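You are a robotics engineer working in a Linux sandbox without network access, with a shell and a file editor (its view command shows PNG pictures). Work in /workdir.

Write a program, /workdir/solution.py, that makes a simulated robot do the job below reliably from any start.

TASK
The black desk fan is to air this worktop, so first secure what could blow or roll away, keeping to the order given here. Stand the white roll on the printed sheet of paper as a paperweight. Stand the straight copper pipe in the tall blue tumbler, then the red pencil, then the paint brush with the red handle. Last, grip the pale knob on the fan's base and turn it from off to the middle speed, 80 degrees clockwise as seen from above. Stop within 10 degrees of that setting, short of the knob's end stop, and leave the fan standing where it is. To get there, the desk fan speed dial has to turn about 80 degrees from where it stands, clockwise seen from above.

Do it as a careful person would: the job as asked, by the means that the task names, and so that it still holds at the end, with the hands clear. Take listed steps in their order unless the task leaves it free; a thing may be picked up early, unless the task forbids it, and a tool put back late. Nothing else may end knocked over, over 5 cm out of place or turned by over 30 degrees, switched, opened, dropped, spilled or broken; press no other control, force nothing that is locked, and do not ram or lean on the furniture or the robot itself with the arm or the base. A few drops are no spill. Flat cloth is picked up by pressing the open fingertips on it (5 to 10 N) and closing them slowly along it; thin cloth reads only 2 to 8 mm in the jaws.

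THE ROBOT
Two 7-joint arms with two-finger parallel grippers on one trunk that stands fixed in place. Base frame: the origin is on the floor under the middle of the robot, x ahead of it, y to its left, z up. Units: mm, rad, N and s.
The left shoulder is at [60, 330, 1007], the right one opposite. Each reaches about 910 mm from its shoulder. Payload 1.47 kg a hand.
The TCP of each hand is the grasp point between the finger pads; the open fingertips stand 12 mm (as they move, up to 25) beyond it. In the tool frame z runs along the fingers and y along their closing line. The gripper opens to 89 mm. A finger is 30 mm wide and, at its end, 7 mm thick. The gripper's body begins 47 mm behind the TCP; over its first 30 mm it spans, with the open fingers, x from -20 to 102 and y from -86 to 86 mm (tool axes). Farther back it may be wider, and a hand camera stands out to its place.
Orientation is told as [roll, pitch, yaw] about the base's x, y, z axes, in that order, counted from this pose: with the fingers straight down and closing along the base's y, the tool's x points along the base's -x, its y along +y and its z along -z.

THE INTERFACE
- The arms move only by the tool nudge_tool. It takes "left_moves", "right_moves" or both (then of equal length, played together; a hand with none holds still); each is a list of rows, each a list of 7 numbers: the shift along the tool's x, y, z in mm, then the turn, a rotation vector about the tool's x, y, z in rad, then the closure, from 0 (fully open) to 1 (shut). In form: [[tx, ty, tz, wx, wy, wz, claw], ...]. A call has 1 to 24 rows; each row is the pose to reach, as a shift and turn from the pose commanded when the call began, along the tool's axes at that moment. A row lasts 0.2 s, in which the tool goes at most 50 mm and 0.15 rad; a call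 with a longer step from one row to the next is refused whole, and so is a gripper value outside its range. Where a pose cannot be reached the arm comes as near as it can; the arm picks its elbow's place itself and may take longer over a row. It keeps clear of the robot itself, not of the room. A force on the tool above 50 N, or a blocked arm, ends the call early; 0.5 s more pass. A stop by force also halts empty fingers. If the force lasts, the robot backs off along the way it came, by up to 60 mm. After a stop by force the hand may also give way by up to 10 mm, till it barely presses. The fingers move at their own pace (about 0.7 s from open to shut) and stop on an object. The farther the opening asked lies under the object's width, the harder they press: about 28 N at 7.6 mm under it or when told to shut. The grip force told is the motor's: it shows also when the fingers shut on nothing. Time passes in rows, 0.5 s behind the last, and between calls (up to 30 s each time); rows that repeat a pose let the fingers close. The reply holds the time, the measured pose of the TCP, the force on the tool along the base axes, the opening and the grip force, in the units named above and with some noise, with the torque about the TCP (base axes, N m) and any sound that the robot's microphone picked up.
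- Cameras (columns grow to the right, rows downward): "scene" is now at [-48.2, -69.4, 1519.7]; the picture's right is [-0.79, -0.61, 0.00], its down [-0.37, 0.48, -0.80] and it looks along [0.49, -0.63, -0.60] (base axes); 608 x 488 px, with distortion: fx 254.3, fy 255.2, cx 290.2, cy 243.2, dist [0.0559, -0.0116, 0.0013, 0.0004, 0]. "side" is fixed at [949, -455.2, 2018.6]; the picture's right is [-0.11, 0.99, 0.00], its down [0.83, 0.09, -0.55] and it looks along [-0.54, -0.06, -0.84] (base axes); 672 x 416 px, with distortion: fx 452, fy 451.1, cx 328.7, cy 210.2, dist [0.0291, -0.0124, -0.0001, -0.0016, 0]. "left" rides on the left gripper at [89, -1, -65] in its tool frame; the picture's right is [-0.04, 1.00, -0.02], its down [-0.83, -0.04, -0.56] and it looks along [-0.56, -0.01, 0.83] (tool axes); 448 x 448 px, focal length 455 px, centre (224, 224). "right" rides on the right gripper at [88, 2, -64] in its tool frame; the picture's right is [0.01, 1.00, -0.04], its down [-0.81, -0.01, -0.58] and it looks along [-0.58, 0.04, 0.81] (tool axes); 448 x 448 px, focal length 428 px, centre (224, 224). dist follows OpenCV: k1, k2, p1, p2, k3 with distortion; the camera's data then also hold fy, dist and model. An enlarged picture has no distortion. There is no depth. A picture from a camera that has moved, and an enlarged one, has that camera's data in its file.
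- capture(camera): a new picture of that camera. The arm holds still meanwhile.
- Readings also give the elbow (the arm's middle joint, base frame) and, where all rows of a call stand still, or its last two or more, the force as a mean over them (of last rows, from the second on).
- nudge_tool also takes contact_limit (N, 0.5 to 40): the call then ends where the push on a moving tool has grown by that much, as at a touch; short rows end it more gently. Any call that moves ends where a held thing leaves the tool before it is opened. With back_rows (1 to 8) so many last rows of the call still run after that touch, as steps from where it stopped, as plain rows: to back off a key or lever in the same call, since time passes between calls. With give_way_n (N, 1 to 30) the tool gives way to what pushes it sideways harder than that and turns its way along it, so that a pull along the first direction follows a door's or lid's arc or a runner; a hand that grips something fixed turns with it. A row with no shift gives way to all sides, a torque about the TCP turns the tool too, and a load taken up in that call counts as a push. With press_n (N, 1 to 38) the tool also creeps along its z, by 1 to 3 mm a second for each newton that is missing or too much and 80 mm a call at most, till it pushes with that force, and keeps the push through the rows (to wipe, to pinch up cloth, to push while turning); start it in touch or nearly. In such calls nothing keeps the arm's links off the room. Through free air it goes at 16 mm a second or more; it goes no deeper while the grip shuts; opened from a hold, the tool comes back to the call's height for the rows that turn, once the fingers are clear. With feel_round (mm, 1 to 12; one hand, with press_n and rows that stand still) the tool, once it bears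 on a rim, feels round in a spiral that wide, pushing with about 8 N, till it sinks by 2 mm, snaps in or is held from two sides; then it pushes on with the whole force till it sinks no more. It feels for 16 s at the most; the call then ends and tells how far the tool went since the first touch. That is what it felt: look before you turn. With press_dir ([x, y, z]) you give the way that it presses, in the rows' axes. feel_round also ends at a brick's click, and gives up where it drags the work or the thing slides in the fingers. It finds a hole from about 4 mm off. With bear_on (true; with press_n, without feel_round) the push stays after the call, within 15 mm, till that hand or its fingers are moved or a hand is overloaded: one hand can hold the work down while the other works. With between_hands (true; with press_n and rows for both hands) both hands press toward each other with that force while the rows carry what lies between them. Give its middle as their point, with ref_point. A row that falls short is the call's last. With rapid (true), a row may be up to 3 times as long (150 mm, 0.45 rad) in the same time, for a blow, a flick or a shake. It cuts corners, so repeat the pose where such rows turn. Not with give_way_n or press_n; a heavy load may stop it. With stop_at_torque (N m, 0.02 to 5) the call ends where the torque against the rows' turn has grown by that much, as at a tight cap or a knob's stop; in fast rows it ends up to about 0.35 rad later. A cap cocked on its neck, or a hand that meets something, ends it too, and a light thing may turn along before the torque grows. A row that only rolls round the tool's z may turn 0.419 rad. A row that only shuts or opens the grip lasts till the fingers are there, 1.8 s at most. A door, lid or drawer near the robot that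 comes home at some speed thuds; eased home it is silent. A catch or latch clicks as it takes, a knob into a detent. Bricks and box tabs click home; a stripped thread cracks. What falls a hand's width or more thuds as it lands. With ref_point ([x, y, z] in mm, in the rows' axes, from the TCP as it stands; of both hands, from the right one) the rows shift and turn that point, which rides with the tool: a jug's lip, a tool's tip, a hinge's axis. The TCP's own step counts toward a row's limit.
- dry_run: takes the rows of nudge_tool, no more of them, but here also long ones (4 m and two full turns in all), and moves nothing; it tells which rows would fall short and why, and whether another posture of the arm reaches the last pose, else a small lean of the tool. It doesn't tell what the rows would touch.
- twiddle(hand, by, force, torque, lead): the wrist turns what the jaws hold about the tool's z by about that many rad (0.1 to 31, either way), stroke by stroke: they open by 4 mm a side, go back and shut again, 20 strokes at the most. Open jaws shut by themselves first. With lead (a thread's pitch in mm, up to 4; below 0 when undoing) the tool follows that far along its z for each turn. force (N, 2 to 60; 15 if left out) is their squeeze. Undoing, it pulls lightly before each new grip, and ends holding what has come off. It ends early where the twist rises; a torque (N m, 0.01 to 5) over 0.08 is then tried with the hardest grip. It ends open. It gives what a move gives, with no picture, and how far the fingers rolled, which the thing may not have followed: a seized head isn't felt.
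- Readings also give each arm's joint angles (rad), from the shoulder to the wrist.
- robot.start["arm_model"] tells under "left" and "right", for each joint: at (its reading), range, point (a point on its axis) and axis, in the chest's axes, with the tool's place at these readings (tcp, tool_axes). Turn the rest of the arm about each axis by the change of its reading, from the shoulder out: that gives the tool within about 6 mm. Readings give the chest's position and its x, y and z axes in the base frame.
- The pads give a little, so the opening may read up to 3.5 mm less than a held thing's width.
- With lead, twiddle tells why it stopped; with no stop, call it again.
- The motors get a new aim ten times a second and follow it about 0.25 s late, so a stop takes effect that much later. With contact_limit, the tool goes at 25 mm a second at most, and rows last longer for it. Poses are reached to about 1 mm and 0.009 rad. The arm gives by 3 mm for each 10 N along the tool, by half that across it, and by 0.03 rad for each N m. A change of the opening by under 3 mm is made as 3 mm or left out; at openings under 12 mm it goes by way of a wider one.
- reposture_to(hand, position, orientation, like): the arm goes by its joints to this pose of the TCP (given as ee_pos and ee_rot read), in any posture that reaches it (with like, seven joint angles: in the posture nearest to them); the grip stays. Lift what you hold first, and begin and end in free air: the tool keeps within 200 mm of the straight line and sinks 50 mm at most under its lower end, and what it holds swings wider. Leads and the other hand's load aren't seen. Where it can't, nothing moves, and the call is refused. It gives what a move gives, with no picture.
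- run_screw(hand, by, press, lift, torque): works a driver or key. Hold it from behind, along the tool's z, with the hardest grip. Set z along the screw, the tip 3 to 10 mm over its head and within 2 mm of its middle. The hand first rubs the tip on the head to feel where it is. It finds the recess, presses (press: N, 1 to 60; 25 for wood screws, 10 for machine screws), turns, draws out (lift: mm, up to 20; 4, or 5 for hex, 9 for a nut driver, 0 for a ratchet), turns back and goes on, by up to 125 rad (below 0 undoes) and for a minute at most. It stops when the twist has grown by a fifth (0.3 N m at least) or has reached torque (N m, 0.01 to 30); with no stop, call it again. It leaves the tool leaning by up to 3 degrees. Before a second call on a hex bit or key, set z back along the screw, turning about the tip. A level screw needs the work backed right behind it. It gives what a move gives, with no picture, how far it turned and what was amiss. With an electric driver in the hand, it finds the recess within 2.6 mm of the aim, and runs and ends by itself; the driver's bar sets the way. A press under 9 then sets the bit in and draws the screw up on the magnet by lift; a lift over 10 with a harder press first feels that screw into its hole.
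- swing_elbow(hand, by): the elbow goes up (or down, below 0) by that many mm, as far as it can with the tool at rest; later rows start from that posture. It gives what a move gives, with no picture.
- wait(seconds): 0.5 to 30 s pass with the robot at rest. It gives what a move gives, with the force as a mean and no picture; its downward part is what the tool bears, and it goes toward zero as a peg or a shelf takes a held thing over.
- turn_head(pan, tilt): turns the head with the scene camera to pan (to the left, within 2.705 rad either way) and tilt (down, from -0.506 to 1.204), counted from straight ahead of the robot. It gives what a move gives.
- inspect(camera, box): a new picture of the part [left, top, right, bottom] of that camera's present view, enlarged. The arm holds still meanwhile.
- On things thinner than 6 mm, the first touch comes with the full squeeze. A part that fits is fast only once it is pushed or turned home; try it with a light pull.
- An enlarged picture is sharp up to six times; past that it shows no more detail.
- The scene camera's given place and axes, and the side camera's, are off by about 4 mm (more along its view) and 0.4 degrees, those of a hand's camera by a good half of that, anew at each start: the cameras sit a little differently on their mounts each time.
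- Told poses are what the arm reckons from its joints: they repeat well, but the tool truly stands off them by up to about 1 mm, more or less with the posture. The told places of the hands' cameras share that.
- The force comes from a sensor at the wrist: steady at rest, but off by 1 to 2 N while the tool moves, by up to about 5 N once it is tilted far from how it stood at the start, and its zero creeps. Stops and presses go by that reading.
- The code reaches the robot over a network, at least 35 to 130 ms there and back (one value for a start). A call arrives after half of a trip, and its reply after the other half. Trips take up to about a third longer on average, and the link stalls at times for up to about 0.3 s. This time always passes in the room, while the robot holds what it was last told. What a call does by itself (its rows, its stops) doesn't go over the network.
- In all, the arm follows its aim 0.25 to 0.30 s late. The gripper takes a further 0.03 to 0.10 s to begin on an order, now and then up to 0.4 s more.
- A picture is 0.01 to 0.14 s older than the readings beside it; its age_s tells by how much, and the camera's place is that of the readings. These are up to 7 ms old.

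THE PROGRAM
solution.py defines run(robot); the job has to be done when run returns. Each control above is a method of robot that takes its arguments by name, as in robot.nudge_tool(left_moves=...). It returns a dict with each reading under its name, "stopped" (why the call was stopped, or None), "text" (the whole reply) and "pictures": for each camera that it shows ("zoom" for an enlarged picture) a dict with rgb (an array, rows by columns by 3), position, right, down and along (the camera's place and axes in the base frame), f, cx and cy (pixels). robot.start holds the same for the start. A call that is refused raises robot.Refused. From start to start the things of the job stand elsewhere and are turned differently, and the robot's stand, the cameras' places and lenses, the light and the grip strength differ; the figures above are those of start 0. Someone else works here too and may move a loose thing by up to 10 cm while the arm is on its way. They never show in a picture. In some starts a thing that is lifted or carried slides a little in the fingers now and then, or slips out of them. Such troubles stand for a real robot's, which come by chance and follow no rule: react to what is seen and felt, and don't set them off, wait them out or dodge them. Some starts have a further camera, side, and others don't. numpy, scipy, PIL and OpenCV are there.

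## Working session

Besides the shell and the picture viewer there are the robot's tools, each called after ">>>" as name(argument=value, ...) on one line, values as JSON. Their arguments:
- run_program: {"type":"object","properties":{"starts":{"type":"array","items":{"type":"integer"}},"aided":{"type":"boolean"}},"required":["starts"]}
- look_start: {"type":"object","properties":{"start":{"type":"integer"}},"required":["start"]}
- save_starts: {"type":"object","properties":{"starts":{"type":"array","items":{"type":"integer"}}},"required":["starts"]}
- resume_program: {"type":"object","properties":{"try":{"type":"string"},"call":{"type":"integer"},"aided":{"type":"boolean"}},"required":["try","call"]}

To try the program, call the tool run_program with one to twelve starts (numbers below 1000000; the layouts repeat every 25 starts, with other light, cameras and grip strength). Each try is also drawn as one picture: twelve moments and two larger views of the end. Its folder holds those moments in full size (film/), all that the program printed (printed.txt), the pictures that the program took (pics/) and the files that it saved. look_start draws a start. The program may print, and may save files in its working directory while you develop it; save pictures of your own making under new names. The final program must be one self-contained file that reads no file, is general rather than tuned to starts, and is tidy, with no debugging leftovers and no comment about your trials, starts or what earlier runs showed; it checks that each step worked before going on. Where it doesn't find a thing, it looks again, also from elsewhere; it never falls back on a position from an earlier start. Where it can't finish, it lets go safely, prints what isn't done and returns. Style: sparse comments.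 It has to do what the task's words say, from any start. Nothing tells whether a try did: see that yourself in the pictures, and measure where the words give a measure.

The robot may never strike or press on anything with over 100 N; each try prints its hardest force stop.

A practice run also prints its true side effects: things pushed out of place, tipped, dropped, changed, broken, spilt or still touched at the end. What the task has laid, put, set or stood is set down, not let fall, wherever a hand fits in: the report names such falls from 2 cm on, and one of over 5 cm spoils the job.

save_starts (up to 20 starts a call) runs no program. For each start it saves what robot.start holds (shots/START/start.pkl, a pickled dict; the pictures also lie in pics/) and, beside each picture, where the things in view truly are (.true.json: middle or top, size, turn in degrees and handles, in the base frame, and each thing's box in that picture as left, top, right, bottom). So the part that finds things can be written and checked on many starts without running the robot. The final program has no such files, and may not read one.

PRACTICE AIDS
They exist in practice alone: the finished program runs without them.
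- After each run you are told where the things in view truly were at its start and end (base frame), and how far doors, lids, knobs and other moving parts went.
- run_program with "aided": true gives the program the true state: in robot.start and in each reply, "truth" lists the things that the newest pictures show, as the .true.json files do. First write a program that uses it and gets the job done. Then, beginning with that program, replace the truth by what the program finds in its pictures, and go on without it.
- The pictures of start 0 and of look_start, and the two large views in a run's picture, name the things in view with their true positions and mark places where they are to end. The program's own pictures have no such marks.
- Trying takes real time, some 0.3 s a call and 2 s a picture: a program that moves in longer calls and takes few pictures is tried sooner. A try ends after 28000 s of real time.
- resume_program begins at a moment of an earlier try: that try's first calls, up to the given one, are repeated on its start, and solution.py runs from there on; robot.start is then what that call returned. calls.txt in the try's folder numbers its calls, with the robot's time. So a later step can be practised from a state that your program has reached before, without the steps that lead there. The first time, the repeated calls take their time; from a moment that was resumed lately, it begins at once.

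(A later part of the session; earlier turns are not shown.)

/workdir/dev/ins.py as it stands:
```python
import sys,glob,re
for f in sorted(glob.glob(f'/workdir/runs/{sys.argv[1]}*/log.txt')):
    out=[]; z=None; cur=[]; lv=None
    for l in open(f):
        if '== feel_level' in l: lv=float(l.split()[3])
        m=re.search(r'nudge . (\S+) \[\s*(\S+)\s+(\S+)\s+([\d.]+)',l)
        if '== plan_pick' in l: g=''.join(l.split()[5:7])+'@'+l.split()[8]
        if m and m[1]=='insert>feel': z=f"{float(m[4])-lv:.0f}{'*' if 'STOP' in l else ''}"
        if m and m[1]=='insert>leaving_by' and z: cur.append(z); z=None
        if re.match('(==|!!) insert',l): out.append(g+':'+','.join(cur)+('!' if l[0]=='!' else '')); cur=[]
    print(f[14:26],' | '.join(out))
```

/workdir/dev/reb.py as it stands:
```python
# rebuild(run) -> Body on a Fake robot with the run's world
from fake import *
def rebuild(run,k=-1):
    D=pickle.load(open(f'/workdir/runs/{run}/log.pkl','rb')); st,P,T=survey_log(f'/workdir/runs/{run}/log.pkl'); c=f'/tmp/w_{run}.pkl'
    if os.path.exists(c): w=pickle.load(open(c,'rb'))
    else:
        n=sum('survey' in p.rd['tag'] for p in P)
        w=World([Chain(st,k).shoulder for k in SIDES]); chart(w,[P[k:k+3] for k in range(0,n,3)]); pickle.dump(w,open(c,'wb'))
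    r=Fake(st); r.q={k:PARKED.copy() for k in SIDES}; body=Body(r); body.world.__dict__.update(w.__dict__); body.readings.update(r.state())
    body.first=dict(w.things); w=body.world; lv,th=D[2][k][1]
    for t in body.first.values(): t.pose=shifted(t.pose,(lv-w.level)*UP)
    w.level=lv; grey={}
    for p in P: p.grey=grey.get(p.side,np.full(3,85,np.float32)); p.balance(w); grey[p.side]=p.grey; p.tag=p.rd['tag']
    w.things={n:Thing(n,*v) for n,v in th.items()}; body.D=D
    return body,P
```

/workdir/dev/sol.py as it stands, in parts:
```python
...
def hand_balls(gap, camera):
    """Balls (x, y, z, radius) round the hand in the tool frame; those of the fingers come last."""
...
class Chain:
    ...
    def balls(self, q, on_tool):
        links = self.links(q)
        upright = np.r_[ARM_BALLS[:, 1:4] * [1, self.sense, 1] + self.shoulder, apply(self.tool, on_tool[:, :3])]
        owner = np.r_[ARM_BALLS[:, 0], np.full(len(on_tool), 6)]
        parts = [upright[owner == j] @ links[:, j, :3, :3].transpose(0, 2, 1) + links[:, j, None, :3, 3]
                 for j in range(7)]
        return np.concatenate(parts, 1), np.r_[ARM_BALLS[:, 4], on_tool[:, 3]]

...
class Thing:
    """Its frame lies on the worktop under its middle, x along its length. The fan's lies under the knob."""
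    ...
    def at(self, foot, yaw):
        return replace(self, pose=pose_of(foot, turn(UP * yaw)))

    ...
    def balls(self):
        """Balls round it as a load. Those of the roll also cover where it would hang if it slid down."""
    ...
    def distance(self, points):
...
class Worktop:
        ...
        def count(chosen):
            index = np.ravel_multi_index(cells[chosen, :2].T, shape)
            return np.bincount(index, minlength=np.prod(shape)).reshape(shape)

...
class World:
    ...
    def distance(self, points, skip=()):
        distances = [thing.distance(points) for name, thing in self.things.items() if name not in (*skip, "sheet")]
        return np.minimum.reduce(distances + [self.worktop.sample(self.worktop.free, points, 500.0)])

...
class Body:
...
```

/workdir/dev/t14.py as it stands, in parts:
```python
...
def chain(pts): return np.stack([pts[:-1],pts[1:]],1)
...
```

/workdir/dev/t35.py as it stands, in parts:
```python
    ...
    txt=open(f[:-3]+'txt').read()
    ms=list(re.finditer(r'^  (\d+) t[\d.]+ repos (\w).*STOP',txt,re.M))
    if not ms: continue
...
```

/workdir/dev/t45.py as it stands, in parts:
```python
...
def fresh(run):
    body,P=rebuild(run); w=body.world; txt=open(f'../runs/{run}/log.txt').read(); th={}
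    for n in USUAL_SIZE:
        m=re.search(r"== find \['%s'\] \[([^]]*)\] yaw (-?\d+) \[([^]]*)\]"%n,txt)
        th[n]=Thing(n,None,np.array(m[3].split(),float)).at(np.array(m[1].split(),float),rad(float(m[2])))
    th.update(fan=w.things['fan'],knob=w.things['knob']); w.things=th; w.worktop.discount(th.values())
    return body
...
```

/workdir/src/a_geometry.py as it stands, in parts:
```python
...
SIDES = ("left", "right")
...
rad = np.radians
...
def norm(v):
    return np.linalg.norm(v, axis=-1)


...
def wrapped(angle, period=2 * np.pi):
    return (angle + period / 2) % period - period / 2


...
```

View /workdir/runs/036_start422/film.png

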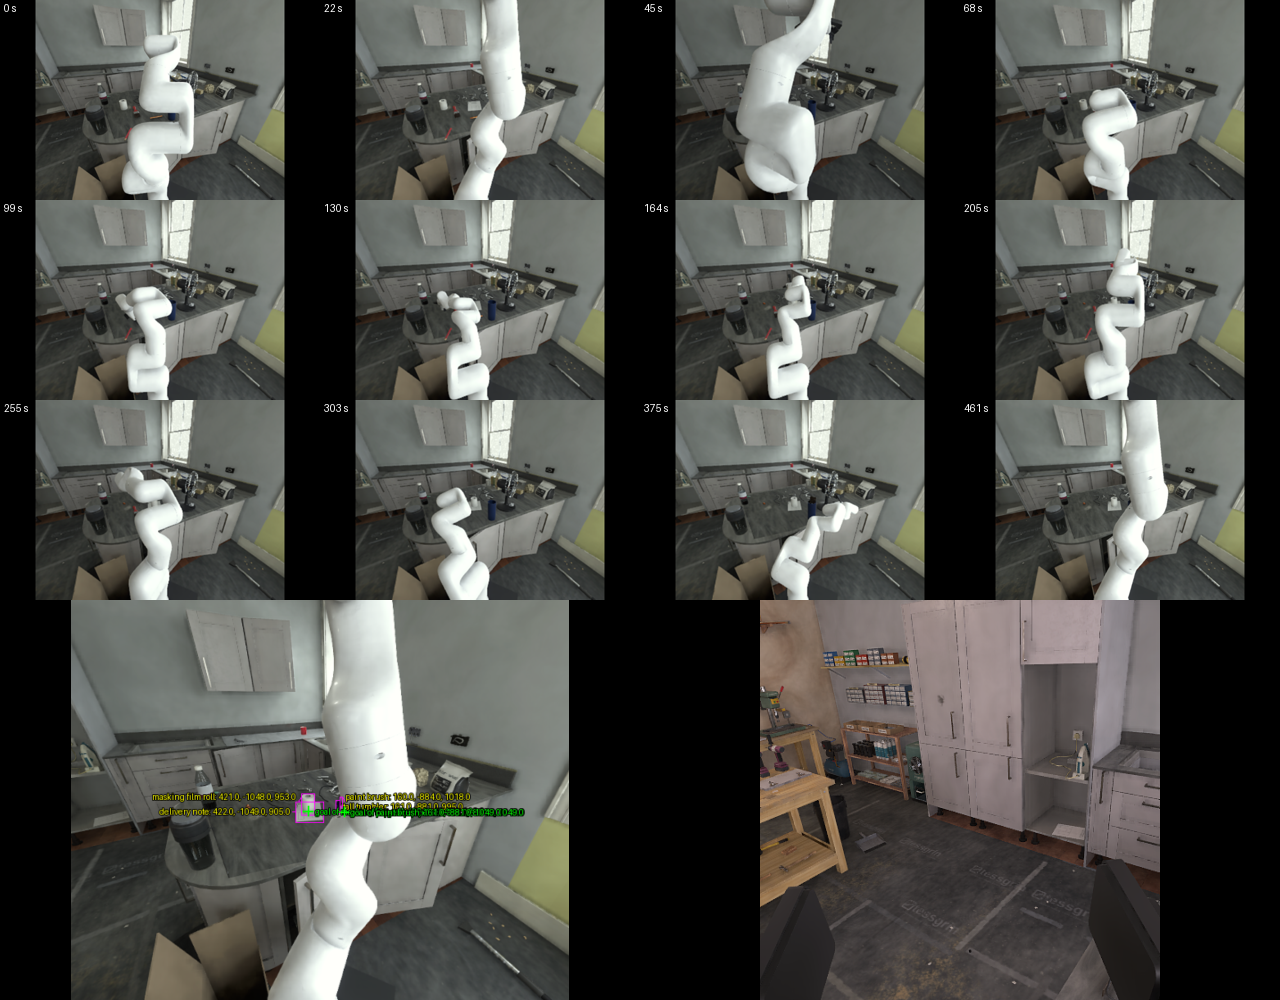

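```bash
cd /workdir/dev && cat > t49.py <<'E'
# min clearance to the ridge-aligned fan and to the tumbler over all reposture legs
from reb import *
import re
for run in sys.argv[1:]:
    D=pickle.load(open(f'../runs/{run}/log.pkl','rb')); body=Body(Fake(D[0])); C=D[3]; txt=open(f'../runs/{run}/log.txt').read()
    th={n:Thing(n,*v) for n,v in D[2][-1][1][1].items()}; m=re.search(r"== find \['knob.*yaw (-?\d+)",txt); f=th['fan']
    first=int(re.findall(r'^  (\d+) t',txt[:m.start()],re.M)[-1]); F=f.at(f.foot,rad(float(m[1]))); prev=None; best={}
    tb=Thing('roll',th['tumbler'].pose,th['tumbler'].size)
    for n,ctl,rd,load,like in C:
        if rd['left'][0] is None: continue
        if prev:
            s=max(SIDES,key=lambda s:norm(np.array(rd[s][0])-prev[s][0])); arm=body.arms[SIDES.index(s)]
            q=np.linspace(prev[s][0],rd[s][0],8); c,r=arm.chain.balls(q,hand_balls(rd[s][1],arm.camera))
            for key,T in (('fan-early' if n<first-12 else 'fan-late',F),('tumbler',tb)):
                if like is not None or key=='fan-early':
                    d=(T.distance(c)-r).min(0); best[key]=min(best.get(key,(999,)),(round(d.min()),n,int(d.argmin())))
        prev=rd
    print(run[-3:],'dyaw',round(np.degrees(wrapped(F.yaw-f.yaw))),'strokes',txt.count('== stroke'),best)
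E
python3 t49.py $(cd ../runs; ls -d 036_* 034_*); python3 ins.py 036; grep -n "find \['tumbler" ../runs/036_start421/log.txt | cut -c1-60
```

```text
406 dyaw 2 strokes 2 {'fan-early': (30, 68, 39), 'tumbler': (26, 163, 27), 'fan-late': (22, 314, 49)}
408 dyaw 1 strokes 1 {'fan-early': (37, 129, 31), 'tumbler': (10, 187, 47), 'fan-late': (20, 292, 49)}
409 dyaw 1 strokes 1 {'fan-early': (52, 128, 29), 'tumbler': (17, 72, 39), 'fan-late': (22, 268, 48)}
410 dyaw 1 strokes 2 {'fan-early': (20, 147, 39), 'tumbler': (15, 69, 29), 'fan-late': (25, 390, 48)}
412 dyaw 3 strokes 1 {'fan-early': (41, 87, 29), 'tumbler': (19, 93, 38), 'fan-late': (17, 297, 49)}
413 dyaw 1 strokes 2 {'fan-early': (33, 146, 11), 'tumbler': (9, 89, 39), 'fan-late': (19, 404, 50)}
414 dyaw -1 strokes 1 {'fan-early': (19, 282, 46), 'tumbler': (37, 157, 49), 'fan-late': (23, 306, 48)}
415 dyaw 0 strokes 1 {'fan-early': (51, 60, 29), 'tumbler': (27, 80, 49), 'fan-late': (25, 312, 49)}
416 dyaw -2 strokes 2 {'fan-early': (25, 241, 38), 'tumbler': (25, 125, 27), 'fan-late': (15, 335, 55)}
417 dyaw 1 strokes 2 {'fan-early': (14, 69, 29), 'tumbler': (31, 168, 29), 'fan-late': (24, 280, 54)}
418 dyaw 2 strokes 4 {'fan-early': (33, 65, 29), 'tumbler': (33, 63, 29), 'fan-late': (30, 239, 54)}
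419 dyaw 2 strokes 1 {'fan-early': (31, 64, 55), 'tumbler': (27, 298, 27), 'fan-late': (18, 482, 48)}
420 dyaw 4 strokes 2 {'fan-early': (68, 236, 55), 'tumbler': (41, 151, 49), 'fan-late': (25, 288, 48)}
421 dyaw 4 strokes 2 {'fan-early': (71, 115, 41), 'tumbler': (26, 86, 26), 'fan-late': (14, 271, 51)}
422 dyaw 12 strokes 4 {'fan-early': (100, 109, 20), 'tumbler': (19, 290, 30), 'fan-late': (-2, 296, 40)}
423 dyaw -5 strokes 2 {'fan-early': (17, 103, 29), 'tumbler': (18, 258, 39), 'fan-late': (20, 372, 55)}
036_start412 0d@-43:185 | 45u@47:170 | 0d@-63:250*,194
036_start413 60u@-44:163 | 45u@47:171 | 15d@-41:245*,192
036_start414 30u@48:188 | 15u@52:214 | 45u@-69:214
036_start415 30u@47:186 | 30u@51:189 | 15u@-70:207
036_start416 45u@49:185 | 0d@-53:205 | 15u@-72:212
036_start417 30u@49:191 | 45u@53:225 | 0d@-70:215
036_start418 15u@42:175 | 15u@-46:177 | 0d@-62:189
036_start419 45u@44:170 | 45u@-47:205 | 0d@-65:197
036_start420 45u@-49:184 | 15u@52:200 | 15u@-71:212
036_start421 45u@-50:186 | 15u@54:202 | 15u@-73:255*,317*,253*
036_start422 45u@-45:174 | 45u@49:175 | 15u@-65:203
036_start423 0d@49:204 | 45u@53:188 | 15u@-69:299*,216
146:== find ['tumbler'] [510.3 239.5 969.2] yaw 0 [ 79.7  79
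181:== find ['tumbler'] [510.2 239.8 969.2] yaw 0 [ 79.8  79
186:== find ['tumbler'] [510.3 239.9 969.2] yaw 0 [ 79.8  79
217:== find ['tumbler'] [510.5 240.7 969.2] yaw 0 [ 79.7  79
258:== find ['tumbler'] [511.6 241.  969.2] yaw 0 [ 79.9  79
263:== find ['tumbler'] [512.  240.9 969.2] yaw 0 [ 79.8  79
308:== find ['tumbler'] [507.6 249.3 969.2] yaw 0 [ 79.6  79
```

```bash
cd /workdir && wc -l src/*.py && cat dev/build.sh
```

```text
  128 src/a_geometry.py
  106 src/b_body.py
  169 src/c_world.py
  366 src/d_motion.py
   28 src/e_stereo.py
  297 src/f_vision.py
  246 src/g_plan.py
  159 src/h_look.py
  269 src/i_job.py
 1768 total
#!/bin/bash
cd /workdir; out=${OUT:-solution.py}; : > $out; first=1
for f in src/*.py "$@"; do [ $first = 1 ] || printf '\n\n' >> $out; first=0; cat $f >> $out; done
cp $out dev/sol.py 2>/dev/null; python3 -m py_compile $out
```

```bash
cd /workdir && cat src/i_job.py
```

```text
# ---------------------------------------------------------------- handling things

KNOB_TURN = rad(80)
KNOB_TORQUE = 0.8
SAG = rad(4.5)
TRIES = 10


def check_place(arm, thing, least):
    """Glance at the thing. Where a close look has already cleared up a doubt, less of it need show."""
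    doubts = sum(norm(place - thing.middle) < 12 for place in arm.world.doubted)
    if shown_share(arm.picture(), thing, granted=600) < least / 3 ** doubts:
        arm.world.doubted.append(thing.middle)
        raise Trouble(f"the {thing.name} is no longer where it was seen")


def grasp(pick):
    arm, thing, grip = pick.arm, pick.thing, pick.grip
    goal, hover = pick_way(grip.on(thing.pose))[:2]
    arm.go(pick.posture, grip.opening)
    check_place(arm, thing, 0.7)
    arm.move(hover)
    check_place(arm, thing, 0.6)
    with arm.leaving_by(hover):
        if thing.name in RODS:
            # Open fingers are shorter, so they touch down lower than they close.
            shorter = lowest_corner(goal[:3, :3], arm.gap) - lowest_corner(goal[:3, :3], grip.width)
            over = arm.lower(shifted(goal, -shorter * UP), 5)
            if over > 4:
                raise Trouble(f"a finger met something at the {thing.name}")
            arm.move(shifted(goal, (max(over, -2) + 1) * UP))
        elif arm.feel(goal) and arm.pose[2, 3] > goal[2, 3] + 6:
            raise Trouble(f"a finger met the {thing.name}")
        arm.jaws(0)
        if abs(arm.gap - grip.width) > 0.25 * grip.width + 4:
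            arm.jaws(grip.opening)
            raise Trouble(f"the jaws did not close on the {thing.name} as they should")
        arm.load = replace(arm.world.things.pop(thing.name), pose=np.linalg.inv(grip.pose))
    arm.check_load()


def set_down(arm, places, extras=0.0):
    if not places:
        raise NoWay(f"there is no room to put the {arm.load.name} down")
    opening = opening_for(arm.load)
    ways = [placing_way(place @ np.linalg.inv(arm.load.pose)) for place in places]
    *way_out, goal, hover = ways[arm.body.approach({arm: ways}, opening, extras=extras)[1]]
    with arm.leaving_by(hover, way_out[0]):
        arm.lower(goal, 7)
        arm.check_load()
        arm.jaws(opening)
        arm.forget_load()


def take(body, name):
    """Pick the thing up with a grip that gets it to its goal, putting it down in between where need be."""
    for _ in range(3):
        pick = plan_pick(body, find(body, name))
        grasp(pick)
        if pick.relay is None:
            return pick
        set_down(pick.arm, [pick.relay] * 4)
    raise Trouble(f"no grip on the {name} gets it to its place")


def free_hands(body):
    for arm in body.arms:
        if arm.load:
            arm.jaws(0)
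            if arm.gap < EMPTY_GAP:
                arm.forget_load()
            else:
                set_down(arm, spare_places(body, arm.load))


def seating_cost(rod, seat, yaw, clutter):
    """A rod goes where the floor is bare, and close to the others while the brush is still to come."""
    off_end = ((FLOOR * seat.tumbler.size) @ turn(UP * yaw) - seat.end)[:, :2]
    extent = np.minimum(rod.size[:0:-1], 30) / 2
    under, around = [np.average(clutter, weights=np.exp(-norm(off_end / (extent + wider)) ** 2)) for wider in (4, 20)]
    leaves_room = (rod.name != "brush") * (5 * around + 2 * seat.end[:2].any())
    return FALL_COST * seat.end[2] + 12 * under - leaves_room


def seats_in_turn(pick, seat, yaw, clutter):
    """That seat, then others within reach and unlike those before; some allow for the rod having sagged in the grip."""
    arm, rod = pick.arm, pick.arm.load
    seats = [other for sag in (0, SAG) for other in seats_for(arm, rod, pick.grip.sagged(sag))]
    costs = arm.track([seat_way(other, yaw) for other in seats], release_gap(rod), ["tumbler"], tries=1)[0]
    costs += [seating_cost(rod, other, yaw, clutter) for other in seats]
    yield seat
    for _ in range(min(7, np.isfinite(costs).sum())):
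        costs += [12 * np.exp(-(angle_between(other.pose, seat.pose) / rad(2.5)) ** 2) for other in seats]
        seat = seats[np.argmin(costs)]
        yield seat


def try_seat(arm, seat, yaw, most_short):
    """Lower the held rod toward the seat; tells whether it went far enough to be let go."""
    rod, tumbler, way = arm.load, seat.tumbler, seat_way(seat, yaw)
    arm.feel(*way[-2::-1])
    short = arm.pose[2, 3] - way[0][2, 3]
    with arm.leaving_by(*[pose for pose in way if pose[2, 3] > arm.pose[2, 3]]):
        arm.check_load()
        if seat.end[2] + short > tumbler.size[2] - 25:
            raise Trouble(f"the {rod.name} met the tumbler's rim")
        if short > most_short or seat.end[2] + short > highest_release(rod, tumbler):
            return False
        check_place(arm, tumbler, 0.5)
        arm.jaws(release_gap(rod))
        arm.load = None
        if rod.size[0] > tumbler.size[2]:
            arm.world.things[rod.name] = Thing("block", tumbler.pose, np.r_[tumbler.size[:2], rod.size[0]] + 15)
        return True


def insert(pick, clutter):
    arm, rod, tumbler = pick.arm, pick.arm.load, pick.arm.world.things["tumbler"]
    options = list(product(seats_for(arm, rod, pick.grip), rad(range(0, 360, 20))))
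    ways, costs = [seat_way(*option) for option in options], [seating_cost(rod, *option, clutter) for option in options]
    best, yaw = options[arm.body.approach({arm: ways}, release_gap(rod), ["tumbler"], costs)[1]]
    try:
        for attempt, seat in enumerate(seats_in_turn(pick, best, yaw, clutter)):
            if try_seat(arm, seat, yaw, 15 + 9 * attempt):
                return
        raise Trouble(f"the {rod.name} does not go down into the tumbler")
    except Trouble:
        # The tumbler may have been moved, so the rod is put aside well clear of it.
        with arm.world.keeping_off(tumbler, [160, 160, 0]):
            free_hands(arm.body)
        raise


def approach_knob(body, angle, opening):
    """Bring a hand before the knob for the longest part of the turn that it can manage."""
    for part in (angle, angle / 2, angle / 3):
        ways = knob_ways(body.world.things["knob"], part)
        with suppress(NoWay):
            arm, k = body.approach(dict.fromkeys(body.arms, ways), opening, ["knob"])
            return arm, ways[k][-2], part
    raise NoWay("no arm can turn the knob")


def stroke(body, angle):
    """Grip the knob and turn it clockwise by at most the angle; returns how far the hand turned."""
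    knob = body.world.things["knob"]
    opening = knob.size[0] + 20
    arm, grip, part = approach_knob(body, angle, opening)
    try:
        if arm.feel(grip):
            raise Trouble("a finger met the fan")
        arm.jaws(0)
        if abs(arm.gap - knob.size[0]) > 7:
            raise Trouble("the jaws did not close on the knob")
        start, steps = arm.pose, np.linspace(0, part, int(abs(part) / 0.065) + 2)[1:]
        arc = [turned_about(start, knob.foot, -UP * step) for step in steps]
        arm.follow(arc, stop_at_torque=KNOB_TORQUE, contact_limit=15)
        return -turn_vector(arm.pose[:3, :3] @ start[:3, :3].T)[2]
    finally:
        arm.jaws(opening)
        arm.line(off_knob(arm.pose), pace=15)


# ---------------------------------------------------------------- the job

class Job:
    def __init__(self, robot):
        self.body = Body(robot)
        self.world = self.body.world
        self.before = {}
        self.handled = set()
        self.knob_off = None

    def get_ready(self):
        if self.world.level is None:
            for arm in self.body.arms:
                arm.rise()
        survey(self.body)
        feel_level(self.body)

    def weigh_sheet_down(self):
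        if "roll" in self.handled:
            find(self.body, "roll")
        find(self.body, "sheet")
        self.handled.add("roll")
        arm = take(self.body, "roll").arm
        set_down(arm, *sheet_places(self.world, arm.load))
        roll, sheet = find(self.body, "roll"), find(self.body, "sheet")
        off_middle = np.abs(apply(np.linalg.inv(sheet.pose), roll.foot))
        if not roll.upright or (off_middle > (sheet.size - roll.size) / 2)[:2].any():
            raise Trouble("the roll does not stand on the sheet")

    def look_inside(self):
        pictures = []
        tumbler = find(self.body, "tumbler", pictures)
        return max(pictures, key=lambda picture: unit(picture.eye - tumbler.foot)[2]), tumbler

    def stand_in_tumbler(self, name):
        inside = self.look_inside()
        before = self.before.setdefault(name, mouth_view(*inside))
        try:
            pick = take(self.body, name)
        except Missing:
            if name in self.handled or shows_more(before, mouth_view(*inside)):
                return
            raise
        insert(pick, floor_clutter(*inside))
        self.handled.add(name)
        if not shows_more(before, mouth_view(*self.look_inside())):
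            raise Trouble(f"the {name} does not show in the tumbler")

    def ridge_bearing(self):
        pictures, knobs = [], []
        for _ in range(5):
            knob = find(self.body, "knob", pictures)
            for other in knobs:
                apart = wrapped(other.yaw - knob.yaw, np.pi)
                if abs(apart) < rad(4) and norm(other.foot - knob.foot) < 10:
                    fan = replace(self.world.things["fan"], size=np.full(3, knob.size[0] / KNOB_SHARE))
                    fan = fan.at([*(knob.foot + other.foot)[:2] / 2, self.world.level], fan.yaw)
                    self.world.things.update(fan=fan, knob=knob_of(fan))
                    return knob.yaw + apart / 2
            knobs.append(knob)
        raise Trouble("the knob's setting cannot be read")

    def set_knob(self):
        for _ in range(4):
            ridge = self.ridge_bearing()
            self.knob_off = ridge if self.knob_off is None else self.knob_off
            left = wrapped(ridge - self.knob_off + KNOB_TURN - rad(20), np.pi) + rad(20)
            if abs(left) < rad(5):
                return
            for _ in range(5):
                if abs(left) > rad(2):
                    left -= stroke(self.body, left)
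        raise Trouble("the knob does not stay at the middle speed")

    def persist(self, step):
        """Whatever goes wrong, the step starts over with empty hands and a new look."""
        self.body.margin = LINK_MARGIN
        for tries_left in reversed(range(TRIES)):
            try:
                free_hands(self.body)
                return step()
            except Exception as trouble:
                if isinstance(trouble, Missing) or not tries_left:
                    raise
                if isinstance(trouble, NoWay):
                    self.body.margin = max(0.8 * self.body.margin, LINK_MARGIN / 2)

    def run(self):
        steps = [("find the worktop", self.get_ready), ("stand the roll on the sheet", self.weigh_sheet_down),
                 *[(f"stand the {name} in the tumbler", partial(self.stand_in_tumbler, name)) for name in RODS],
                 ("turn the knob to the middle speed", self.set_knob)]
        try:
            while steps:
                self.persist(steps[0][1])
                steps.pop(0)
        except Exception as trouble:
            print(f"Stopped because {trouble}. Not done: {', '.join(title for title, _ in steps)}.")
        for arm in self.body.arms:
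            try:
                self.persist(arm.park)
            except Exception as trouble:
                print(f"The {arm.side} arm is not drawn back, because {trouble}.")


def run(robot):
    Job(robot).run()
```

```bash
cd /workdir && cat src/d_motion.py
```

```text
# ---------------------------------------------------------------- moving an arm

PARKED = np.array([0, -0.35, 0, 0.6, 0, 1.2, 0])
JOINT_WEIGHTS = np.array([1, 1, 0.7, 0.7, 0.4, 0.4, 0.2])
# Clearances go in fives: links from the room, hand from things, hand over the worktop, arm from itself, from the rest.
AMPLE_ROOM = np.array([100.0, 30, 2, 6, 30])
TRAVEL_ROOM = np.array([45.0, 25, 25, 5, 25])
LINK_MARGIN = 14.0
UNSEEN_TOP = 1440.0
TOUCH = 4.0
EMPTY_GAP = 4.0


class Picture:
    def __init__(self, data):
        self.rgb, self.f = np.asarray(data["rgb"], np.uint8), data["f"]
        self.eye = np.asarray(data["position"], float)
        self.axes = turn(turn_vector(np.c_[data["right"], data["down"], data["along"]]))
        self.lens = np.array([[self.f, 0, data["cx"] - 0.5], [0, self.f, data["cy"] - 0.5], [0, 0, 1]])
        self.shape = self.rgb.shape[:2]
        self.hidden = np.zeros(self.shape, np.uint8)
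        self.grey = None

    def pixels(self):
        return np.indices(self.shape)[::-1].reshape(2, -1).T

    def depth(self, points):
        return (points - self.eye) @ self.axes[:, 2]

    def project(self, points):
        seen = (points - self.eye) @ self.axes @ self.lens.T
        return seen[..., :2] / np.maximum(seen[..., 2:], 1)

    def shows(self, points, border=0):
        pixels = self.project(points)
        inside = (pixels >= border) & (pixels < np.array(self.shape[::-1]) - 1 - border)
        return inside.all(-1) & (self.depth(points) > 20)

    def rays(self, pixels):
        return np.c_[pixels, np.ones(len(pixels))] @ np.linalg.inv(self.lens).T @ self.axes.T

    def on_level(self, pixels, level):
        rays = self.rays(pixels)
        return self.eye + rays * (level - self.eye[2]) / np.minimum(rays[:, 2:], -1e-3)

    def cover(self, points):
        hull = cv2.convexHull(np.round(self.project(points) * 8).astype(np.int32))
        return cv2.fillConvexPoly(np.zeros(self.shape, np.uint8), hull, 1, shift=3)

    def hide(self, centres, radii):
        shell = unit([d for d in product((-1, 0, 1), repeat=3) if any(d)])
        for centre, radius in zip(centres, radii):
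            if self.depth(centre) > radius + 25:
                self.hidden |= self.cover(centre + shell * radius * 1.15)

    def balance(self, world):
        """Take the worktop's grey from this picture, if enough of it shows."""
        points = self.on_level(self.pixels()[::97], world.level)
        sights = self.eye + np.linspace(0, 1, 40)[:, None, None] * (points - self.eye)
        bare = (world.spare(points) > 5) & (world.distance(sights).min(0) > 10) & (self.hidden.ravel()[::97] == 0)
        if bare.mean() > 0.06:
            self.grey = np.median(self.rgb.reshape(-1, 3)[::97][bare], 0).astype(np.float32) + 0.1
        return bare.mean() > 0.06


class Body:
    def __init__(self, robot):
        self.robot, self.readings, self.rng = robot, dict(robot.start), np.random.default_rng(0)
        chains = [Chain(robot.start, side) for side in SIDES]
        self.world = World([chain.shoulder for chain in chains])
        self.arms = [Arm(self, side, chain) for side, chain in zip(SIDES, chains)]
        self.margin = LINK_MARGIN

    def call(self, control, **arguments):
        try:
            reply = getattr(self.robot, control)(**arguments)
        except self.robot.Refused as refusal:
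            raise Refusal(f"{control} was refused: {refusal}") from None
        self.readings.update(reply)
        return reply

    def approach(self, ways, gap, skip=(), extras=0.0):
        """Bring an arm to the last pose of the cheapest way; returns the arm and that way's index."""
        options = []
        for arm, own in ways.items():
            costs, postures = arm.track(own, gap, skip)
            options += [(cost, arm, k, postures[k]) for k, cost in enumerate(costs + extras) if np.isfinite(cost)]
        for _, arm, k, posture in sorted(options, key=lambda option: option[0])[:9:4]:
            with suppress(NoWay):
                arm.go(posture, gap)
                return arm, k
        raise NoWay("no arm gets there")


def joint_distance(a, b):
    return norm((a - b) * JOINT_WEIGHTS)


class Router:
    """Joins two postures by straight ways of the joints. A load stays low and over the worktop, within the leeway."""

    def __init__(self, arm, goal, leeway, caution):
        self.arm, self.world, self.ends = arm, arm.world, np.array([arm.q, goal])
        room = self.room(self.ends)
        self.end_room, self.midway_room = np.minimum(room - 1.5, 0.7 * caution * room), caution * TRAVEL_ROOM
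        self.most_stray = self.strays(self.ends).max(0) + leeway

    def room(self, q):
        return self.arm.room(q, self.arm.gap, self.arm.load, other_q=None)

    def strays(self, q):
        """For each posture, how far the load is toward the worktop's edge and up."""
        if not self.arm.load:
            return np.zeros((len(q), 2))
        middle = (self.arm.chain.pose(q) @ np.r_[self.arm.load.middle, 1])[:, :3]
        return np.maximum(np.c_[-self.world.inland(middle), middle[:, 2] - self.world.level], [-90, 0])

    def fits(self, q):
        """Away from the way's ends, more clearance is wanted."""
        wanted = (self.end_room + 0.6 * self.midway_room * joint_distance(q[:, None], self.ends)[..., None]).min(1)
        roomy = self.room(q) >= np.minimum(wanted, self.midway_room)
        return roomy.all(1) & (self.strays(q) <= self.most_stray).all(1)

    def clear(self, a, b):
        q = np.linspace(a, b, int(np.abs(a - b).max() / 0.035) + 2)
        return self.fits(q[::6]).all() and self.fits(q).all()

    def extend(self, paths, via):
        for k in sorted({0, np.argmin([joint_distance(path[-1], via) for path in paths])}):
            if self.clear(paths[k][-1], via):
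                paths.append(paths[k] + [via])
                return True
        return False

    def shorten(self, path):
        if len(path) == 1:
            return []
        k = next(k for k in reversed(range(len(path))) if k == 1 or self.clear(path[0], path[k]))
        return [path[k]] + self.shorten(path[k:])

    def route(self):
        (start, goal), chain, rng = self.ends, self.arm.chain, self.arm.rng
        if self.clear(start, goal):
            return [goal]
        out, back = [[start]], [[goal]]
        for spread in (0.15, 0.3, 0.6, 0.2, 1.0, 0.4):
            vias = rng.dirichlet([0.7, 0.7, 2 * spread], 300) @ [start, goal, PARKED] + rng.normal(0, spread, (300, 7))
            vias = np.clip(vias, chain.low + 0.15, chain.high - 0.15)
            vias = vias[self.fits(vias) & (vias[:, 3] > 0.55)]
            for via in vias[np.argsort(joint_distance(vias[:, None], self.ends).sum(1))][:80]:
                if self.extend(out, via) & self.extend(back, via):
                    return self.shorten(out[-1] + back[-1][-2::-1])
        return []


class Arm:
    def __init__(self, body, side, chain):
        self.body, self.world, self.rng, self.side, self.chain = body, body.world, body.rng, side, chain
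        picture = Picture(body.readings["pictures"][side])
        self.camera = np.linalg.inv(self.pose) @ pose_of(picture.eye, picture.axes)
        self.frame = picture.shape
        self.mount_error = None
        self.grey = np.full(3, 85, np.float32)
        self.closure = 0.0
        self.load = None

    def reading(self, name):
        return np.array(self.body.readings[f"{self.side}_{name}"], float)

    @property
    def q(self):
        return self.reading("joint angles")

    @property
    def gap(self):
        return float(self.reading("finger_gap"))

    @property
    def pose(self):
        axes = Rotation.from_euler("xyz", self.reading("ee_rot")).as_matrix() @ FINGERS_DOWN
        return pose_of(self.reading("ee_pos"), axes)

    @property
    def other(self):
        return next(arm for arm in self.body.arms if arm is not self)

    def balls(self, q=None):
        centres, radii = self.chain.balls(np.atleast_2d(self.q if q is None else q), hand_balls(self.gap, self.camera))
        return centres[0], radii

    def room(self, q, gap, load=None, skip=(), other_q=PARKED):
        """For each posture, the five clearances beyond the safety margins. The hand may touch the skipped things."""
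        hand = hand_balls(gap, self.camera)
        centres, radii = self.chain.balls(q, hand if load is None else np.r_[hand, load.balls()])
        links, padded = len(ARM_BALLS), radii.copy()
        padded[:links] += self.body.margin
        padded[links:links + len(hand) - FINGER_BALLS] += 4
        if self.world.level is None:
            x, y, _ = self.chain.shoulder
            off_trunk = np.hypot(centres[..., 0] - x, np.maximum(np.abs(centres[..., 1]) - abs(y), 0))
            over = beside = np.maximum(centres[..., 2] - UNSEEN_TOP, 270 - off_trunk) - padded
        else:
            over = centres[..., 2] - self.world.level - padded + 2
            beside = np.c_[self.world.distance(centres[:, :links]),
                           self.world.distance(centres[:, links:], skip)] - padded
            beside[:, ELBOW_BALLS] -= self.body.margin

        def gaps(a, b):
            return ball_gaps(centres[:, a], radii[a], centres[:, b], radii[b])

        rest = np.r_[np.column_stack(self.other.balls(other_q)), TRUNK_BALLS]
        return np.c_[np.minimum(beside[:, 3:links].min(1), over[:, 7:links].min(1)),
                     beside[:, links:].min(1),
                     over[:, links:].min(1),
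                     np.minimum(gaps(slice(18, None), slice(0, 8)), gaps(slice(links, None), slice(8, 17))) - 5,
                     ball_gaps(centres, radii, rest[:, :3], rest[:, 3]) - 15]

    def track(self, ways, gap, skip=(), tries=10):
        """For each series of tool poses: its cost (inf if it can't be followed) and the posture at its last pose."""
        ways = np.asarray(ways)
        costs, postures = np.full(len(ways), np.inf), np.zeros((len(ways), 7))
        wrists = ways[:, 0, :3, 3] - 247 * ways[:, 0, :3, 2]
        index = np.repeat(np.flatnonzero(norm(wrists - self.chain.shoulder) < 722), tries)
        q = self.chain.guesses(ways[index, 0], self.rng)
        q[::tries] = self.q
        room, strain = np.ones(len(q)), np.zeros(len(q))
        for k in range(ways.shape[1]):
            onward, reached = self.chain.solve(q, ways[index, k], 8 if k else 30)
            stride = np.abs(onward - q).max(1) * (k > 0)
            good = reached & (stride < 0.6)
            if not good.any():
                return costs, postures
            room[good] = np.minimum(room[good], (self.room(onward[good], gap, None, skip) / AMPLE_ROOM).min(1))
            strain = np.maximum(strain, self.chain.strain(onward) + 3 * stride ** 2)
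            index, q, room, strain = [each[good & (room >= 0)] for each in (index, onward, room, strain)]
        efforts = strain + 2 * (1 - room) ** 3 + 0.15 * joint_distance(q, self.q)
        for k in np.argsort(-efforts):
            costs[index[k]], postures[index[k]] = efforts[k], q[k]
        return costs, postures

    def reposture(self, goal, splits=3):
        pose = self.chain.pose(goal)
        try:
            reply = self.body.call("reposture_to", hand=self.side, position=pose[:3, 3].tolist(),
                                   orientation=roll_pitch_yaw(pose[:3, :3]), like=goal.tolist())
        except Refusal:
            if not splits:
                raise NoWay("the arm finds no way") from None
            for leg in ((self.q + goal) / 2, goal):
                self.reposture(leg, splits - 1)
            return
        if reply["stopped"]:
            raise Trouble(f"the arm was stopped: {reply['stopped']}")
        if norm(self.balls()[0] - self.balls(goal)[0]).max() > 45:
            raise NoWay("the arm took another posture than planned")

    def swing(self, goal):
        """Go straight by the joints. The arm may stray within a leg, so legs are short where there is little room."""
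        q = np.linspace(self.q, goal, 101)[1:]
        room = self.room(q, self.gap, self.load)[:, :2].min(1)
        legs = np.cumsum(joint_distance(self.q, q[0]) / np.interp(room, [0, 100], [0.1, 0.35]))
        for k in np.searchsorted(legs, np.linspace(0, legs[-1], int(legs[-1]) + 2)[1:]):
            self.reposture(q[k])

    def travel(self, goal):
        for leeway, caution in [(45, 1), (150, 0.8)] * bool(self.load) + [(np.inf, 1), (np.inf, 0.5)]:
            route = Router(self, goal, leeway, caution).route()
            for q in route:
                self.swing(q)
            if route:
                return
        raise NoWay("no clear way for the arm")

    def park(self):
        if norm(self.pose[:3, 3] - self.chain.pose(PARKED)[:3, 3]) > 20:
            self.travel(PARKED)

    def go(self, goal, gap):
        self.other.park()
        if not self.load and abs(self.gap - gap) > 3:
            self.jaws(gap)
        self.travel(goal)

    def rise(self):
        """Draw the arm up over its shoulder before anything has been seen."""
        raised = PARKED.copy()
        raised[0], raised[6] = self.chain.sense * bearing(self.pose[:3, 3] - self.chain.shoulder), 0.8 * self.q[6]
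        self.swing(raised)
        self.swing(PARKED)

    def follow(self, poses, **options):
        """Pass through the poses, one row each; tells why the arm stopped early."""
        for first in range(0, len(poses), 24):
            part = np.array(poses[first:first + 24])
            rows = [[*map(float, step[:3, 3]), *map(float, turn_vector(step[:3, :3])), self.closure]
                    for step in np.linalg.inv(self.pose) @ part]
            stopped = self.body.call("nudge_tool", **{f"{self.side}_moves": rows}, **options)["stopped"]
            if stopped or norm(self.pose[:3, 3] - part[-1, :3, 3]) > 8:
                return stopped or "it fell short"
        return None

    def line(self, *goals, pace=25.0, **options):
        poses = [self.pose]
        for goal in goals:
            steps = max(norm((goal - poses[-1])[:3, 3]) / pace, angle_between(poses[-1], goal) / 0.1)
            poses += between(poses[-1], goal, int(steps) + 1)
        return self.follow(poses[1:], **options)

    def move(self, *goals, **options):
        stopped = self.line(*goals, **options)
        if stopped:
            raise Trouble(f"the hand was stopped: {stopped}")

    def feel(self, *goals, pace=5.0):
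        return self.line(*goals, pace=pace, contact_limit=TOUCH)

    def lower(self, goal, doubt):
        """Sink till something is touched, slowly near the goal; tells how far over it the hand stopped."""
        if not self.feel(shifted(goal, doubt * UP)):
            self.feel(shifted(goal, -doubt * UP), pace=1.2)
        return self.pose[2, 3] - goal[2, 3]

    @contextmanager
    def leaving_by(self, *poses):
        try:
            yield
        finally:
            self.line(*poses, pace=15)

    def jaws(self, gap):
        self.closure = float(np.clip(1 - gap / FULL_GAP, 0, 1))
        self.body.call("nudge_tool", **{f"{self.side}_moves": [[0, 0, 0, 0, 0, 0, self.closure]] * 3})

    def forget_load(self):
        """The load is gone from the hand: expect it on the worktop below."""
        thing, self.load = replace(self.load, pose=self.pose @ self.load.pose), None
        self.world.things[thing.name] = thing.at([*thing.middle[:2], self.world.level], thing.yaw)

    def check_load(self):
        if self.gap < EMPTY_GAP:
            raise Trouble(f"the {self.load.name} slipped out of the fingers")

    def picture(self, zoom=1):
        if zoom == 1:
            data = self.body.call("capture", camera=self.side)["pictures"][self.side]
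        else:
            box = [int(size * (1 + sign / zoom) / 2) for sign in (-1, 1) for size in self.frame[::-1]]
            data = self.body.call("inspect", camera=self.side, box=box)["pictures"]["zoom"]
        picture = Picture(data)
        if self.mount_error is not None:
            picture.eye = picture.eye + picture.axes[:, :2] @ self.mount_error
        for arm in self.body.arms:
            picture.hide(*arm.balls())
        picture.hide(TRUNK_BALLS[:, :3], TRUNK_BALLS[:, 3])
        finger = np.array(list(product((-18, 18), (-1.5, 9), (2.5, -40)))) + [0, self.gap / 2, tip_length(self.gap)]
        for sign in (-1, 1):
            picture.hidden |= picture.cover(apply(self.pose, finger * [1, sign, 1]))
        if self.load:
            picture.hidden |= picture.cover(apply(self.pose, self.load.corners()))
        picture.grey = self.grey
        if self.world.worktop and picture.balance(self.world):
            self.grey = picture.grey
        return picture

    def aim(self, camera):
        return camera @ np.linalg.inv(self.camera)
```

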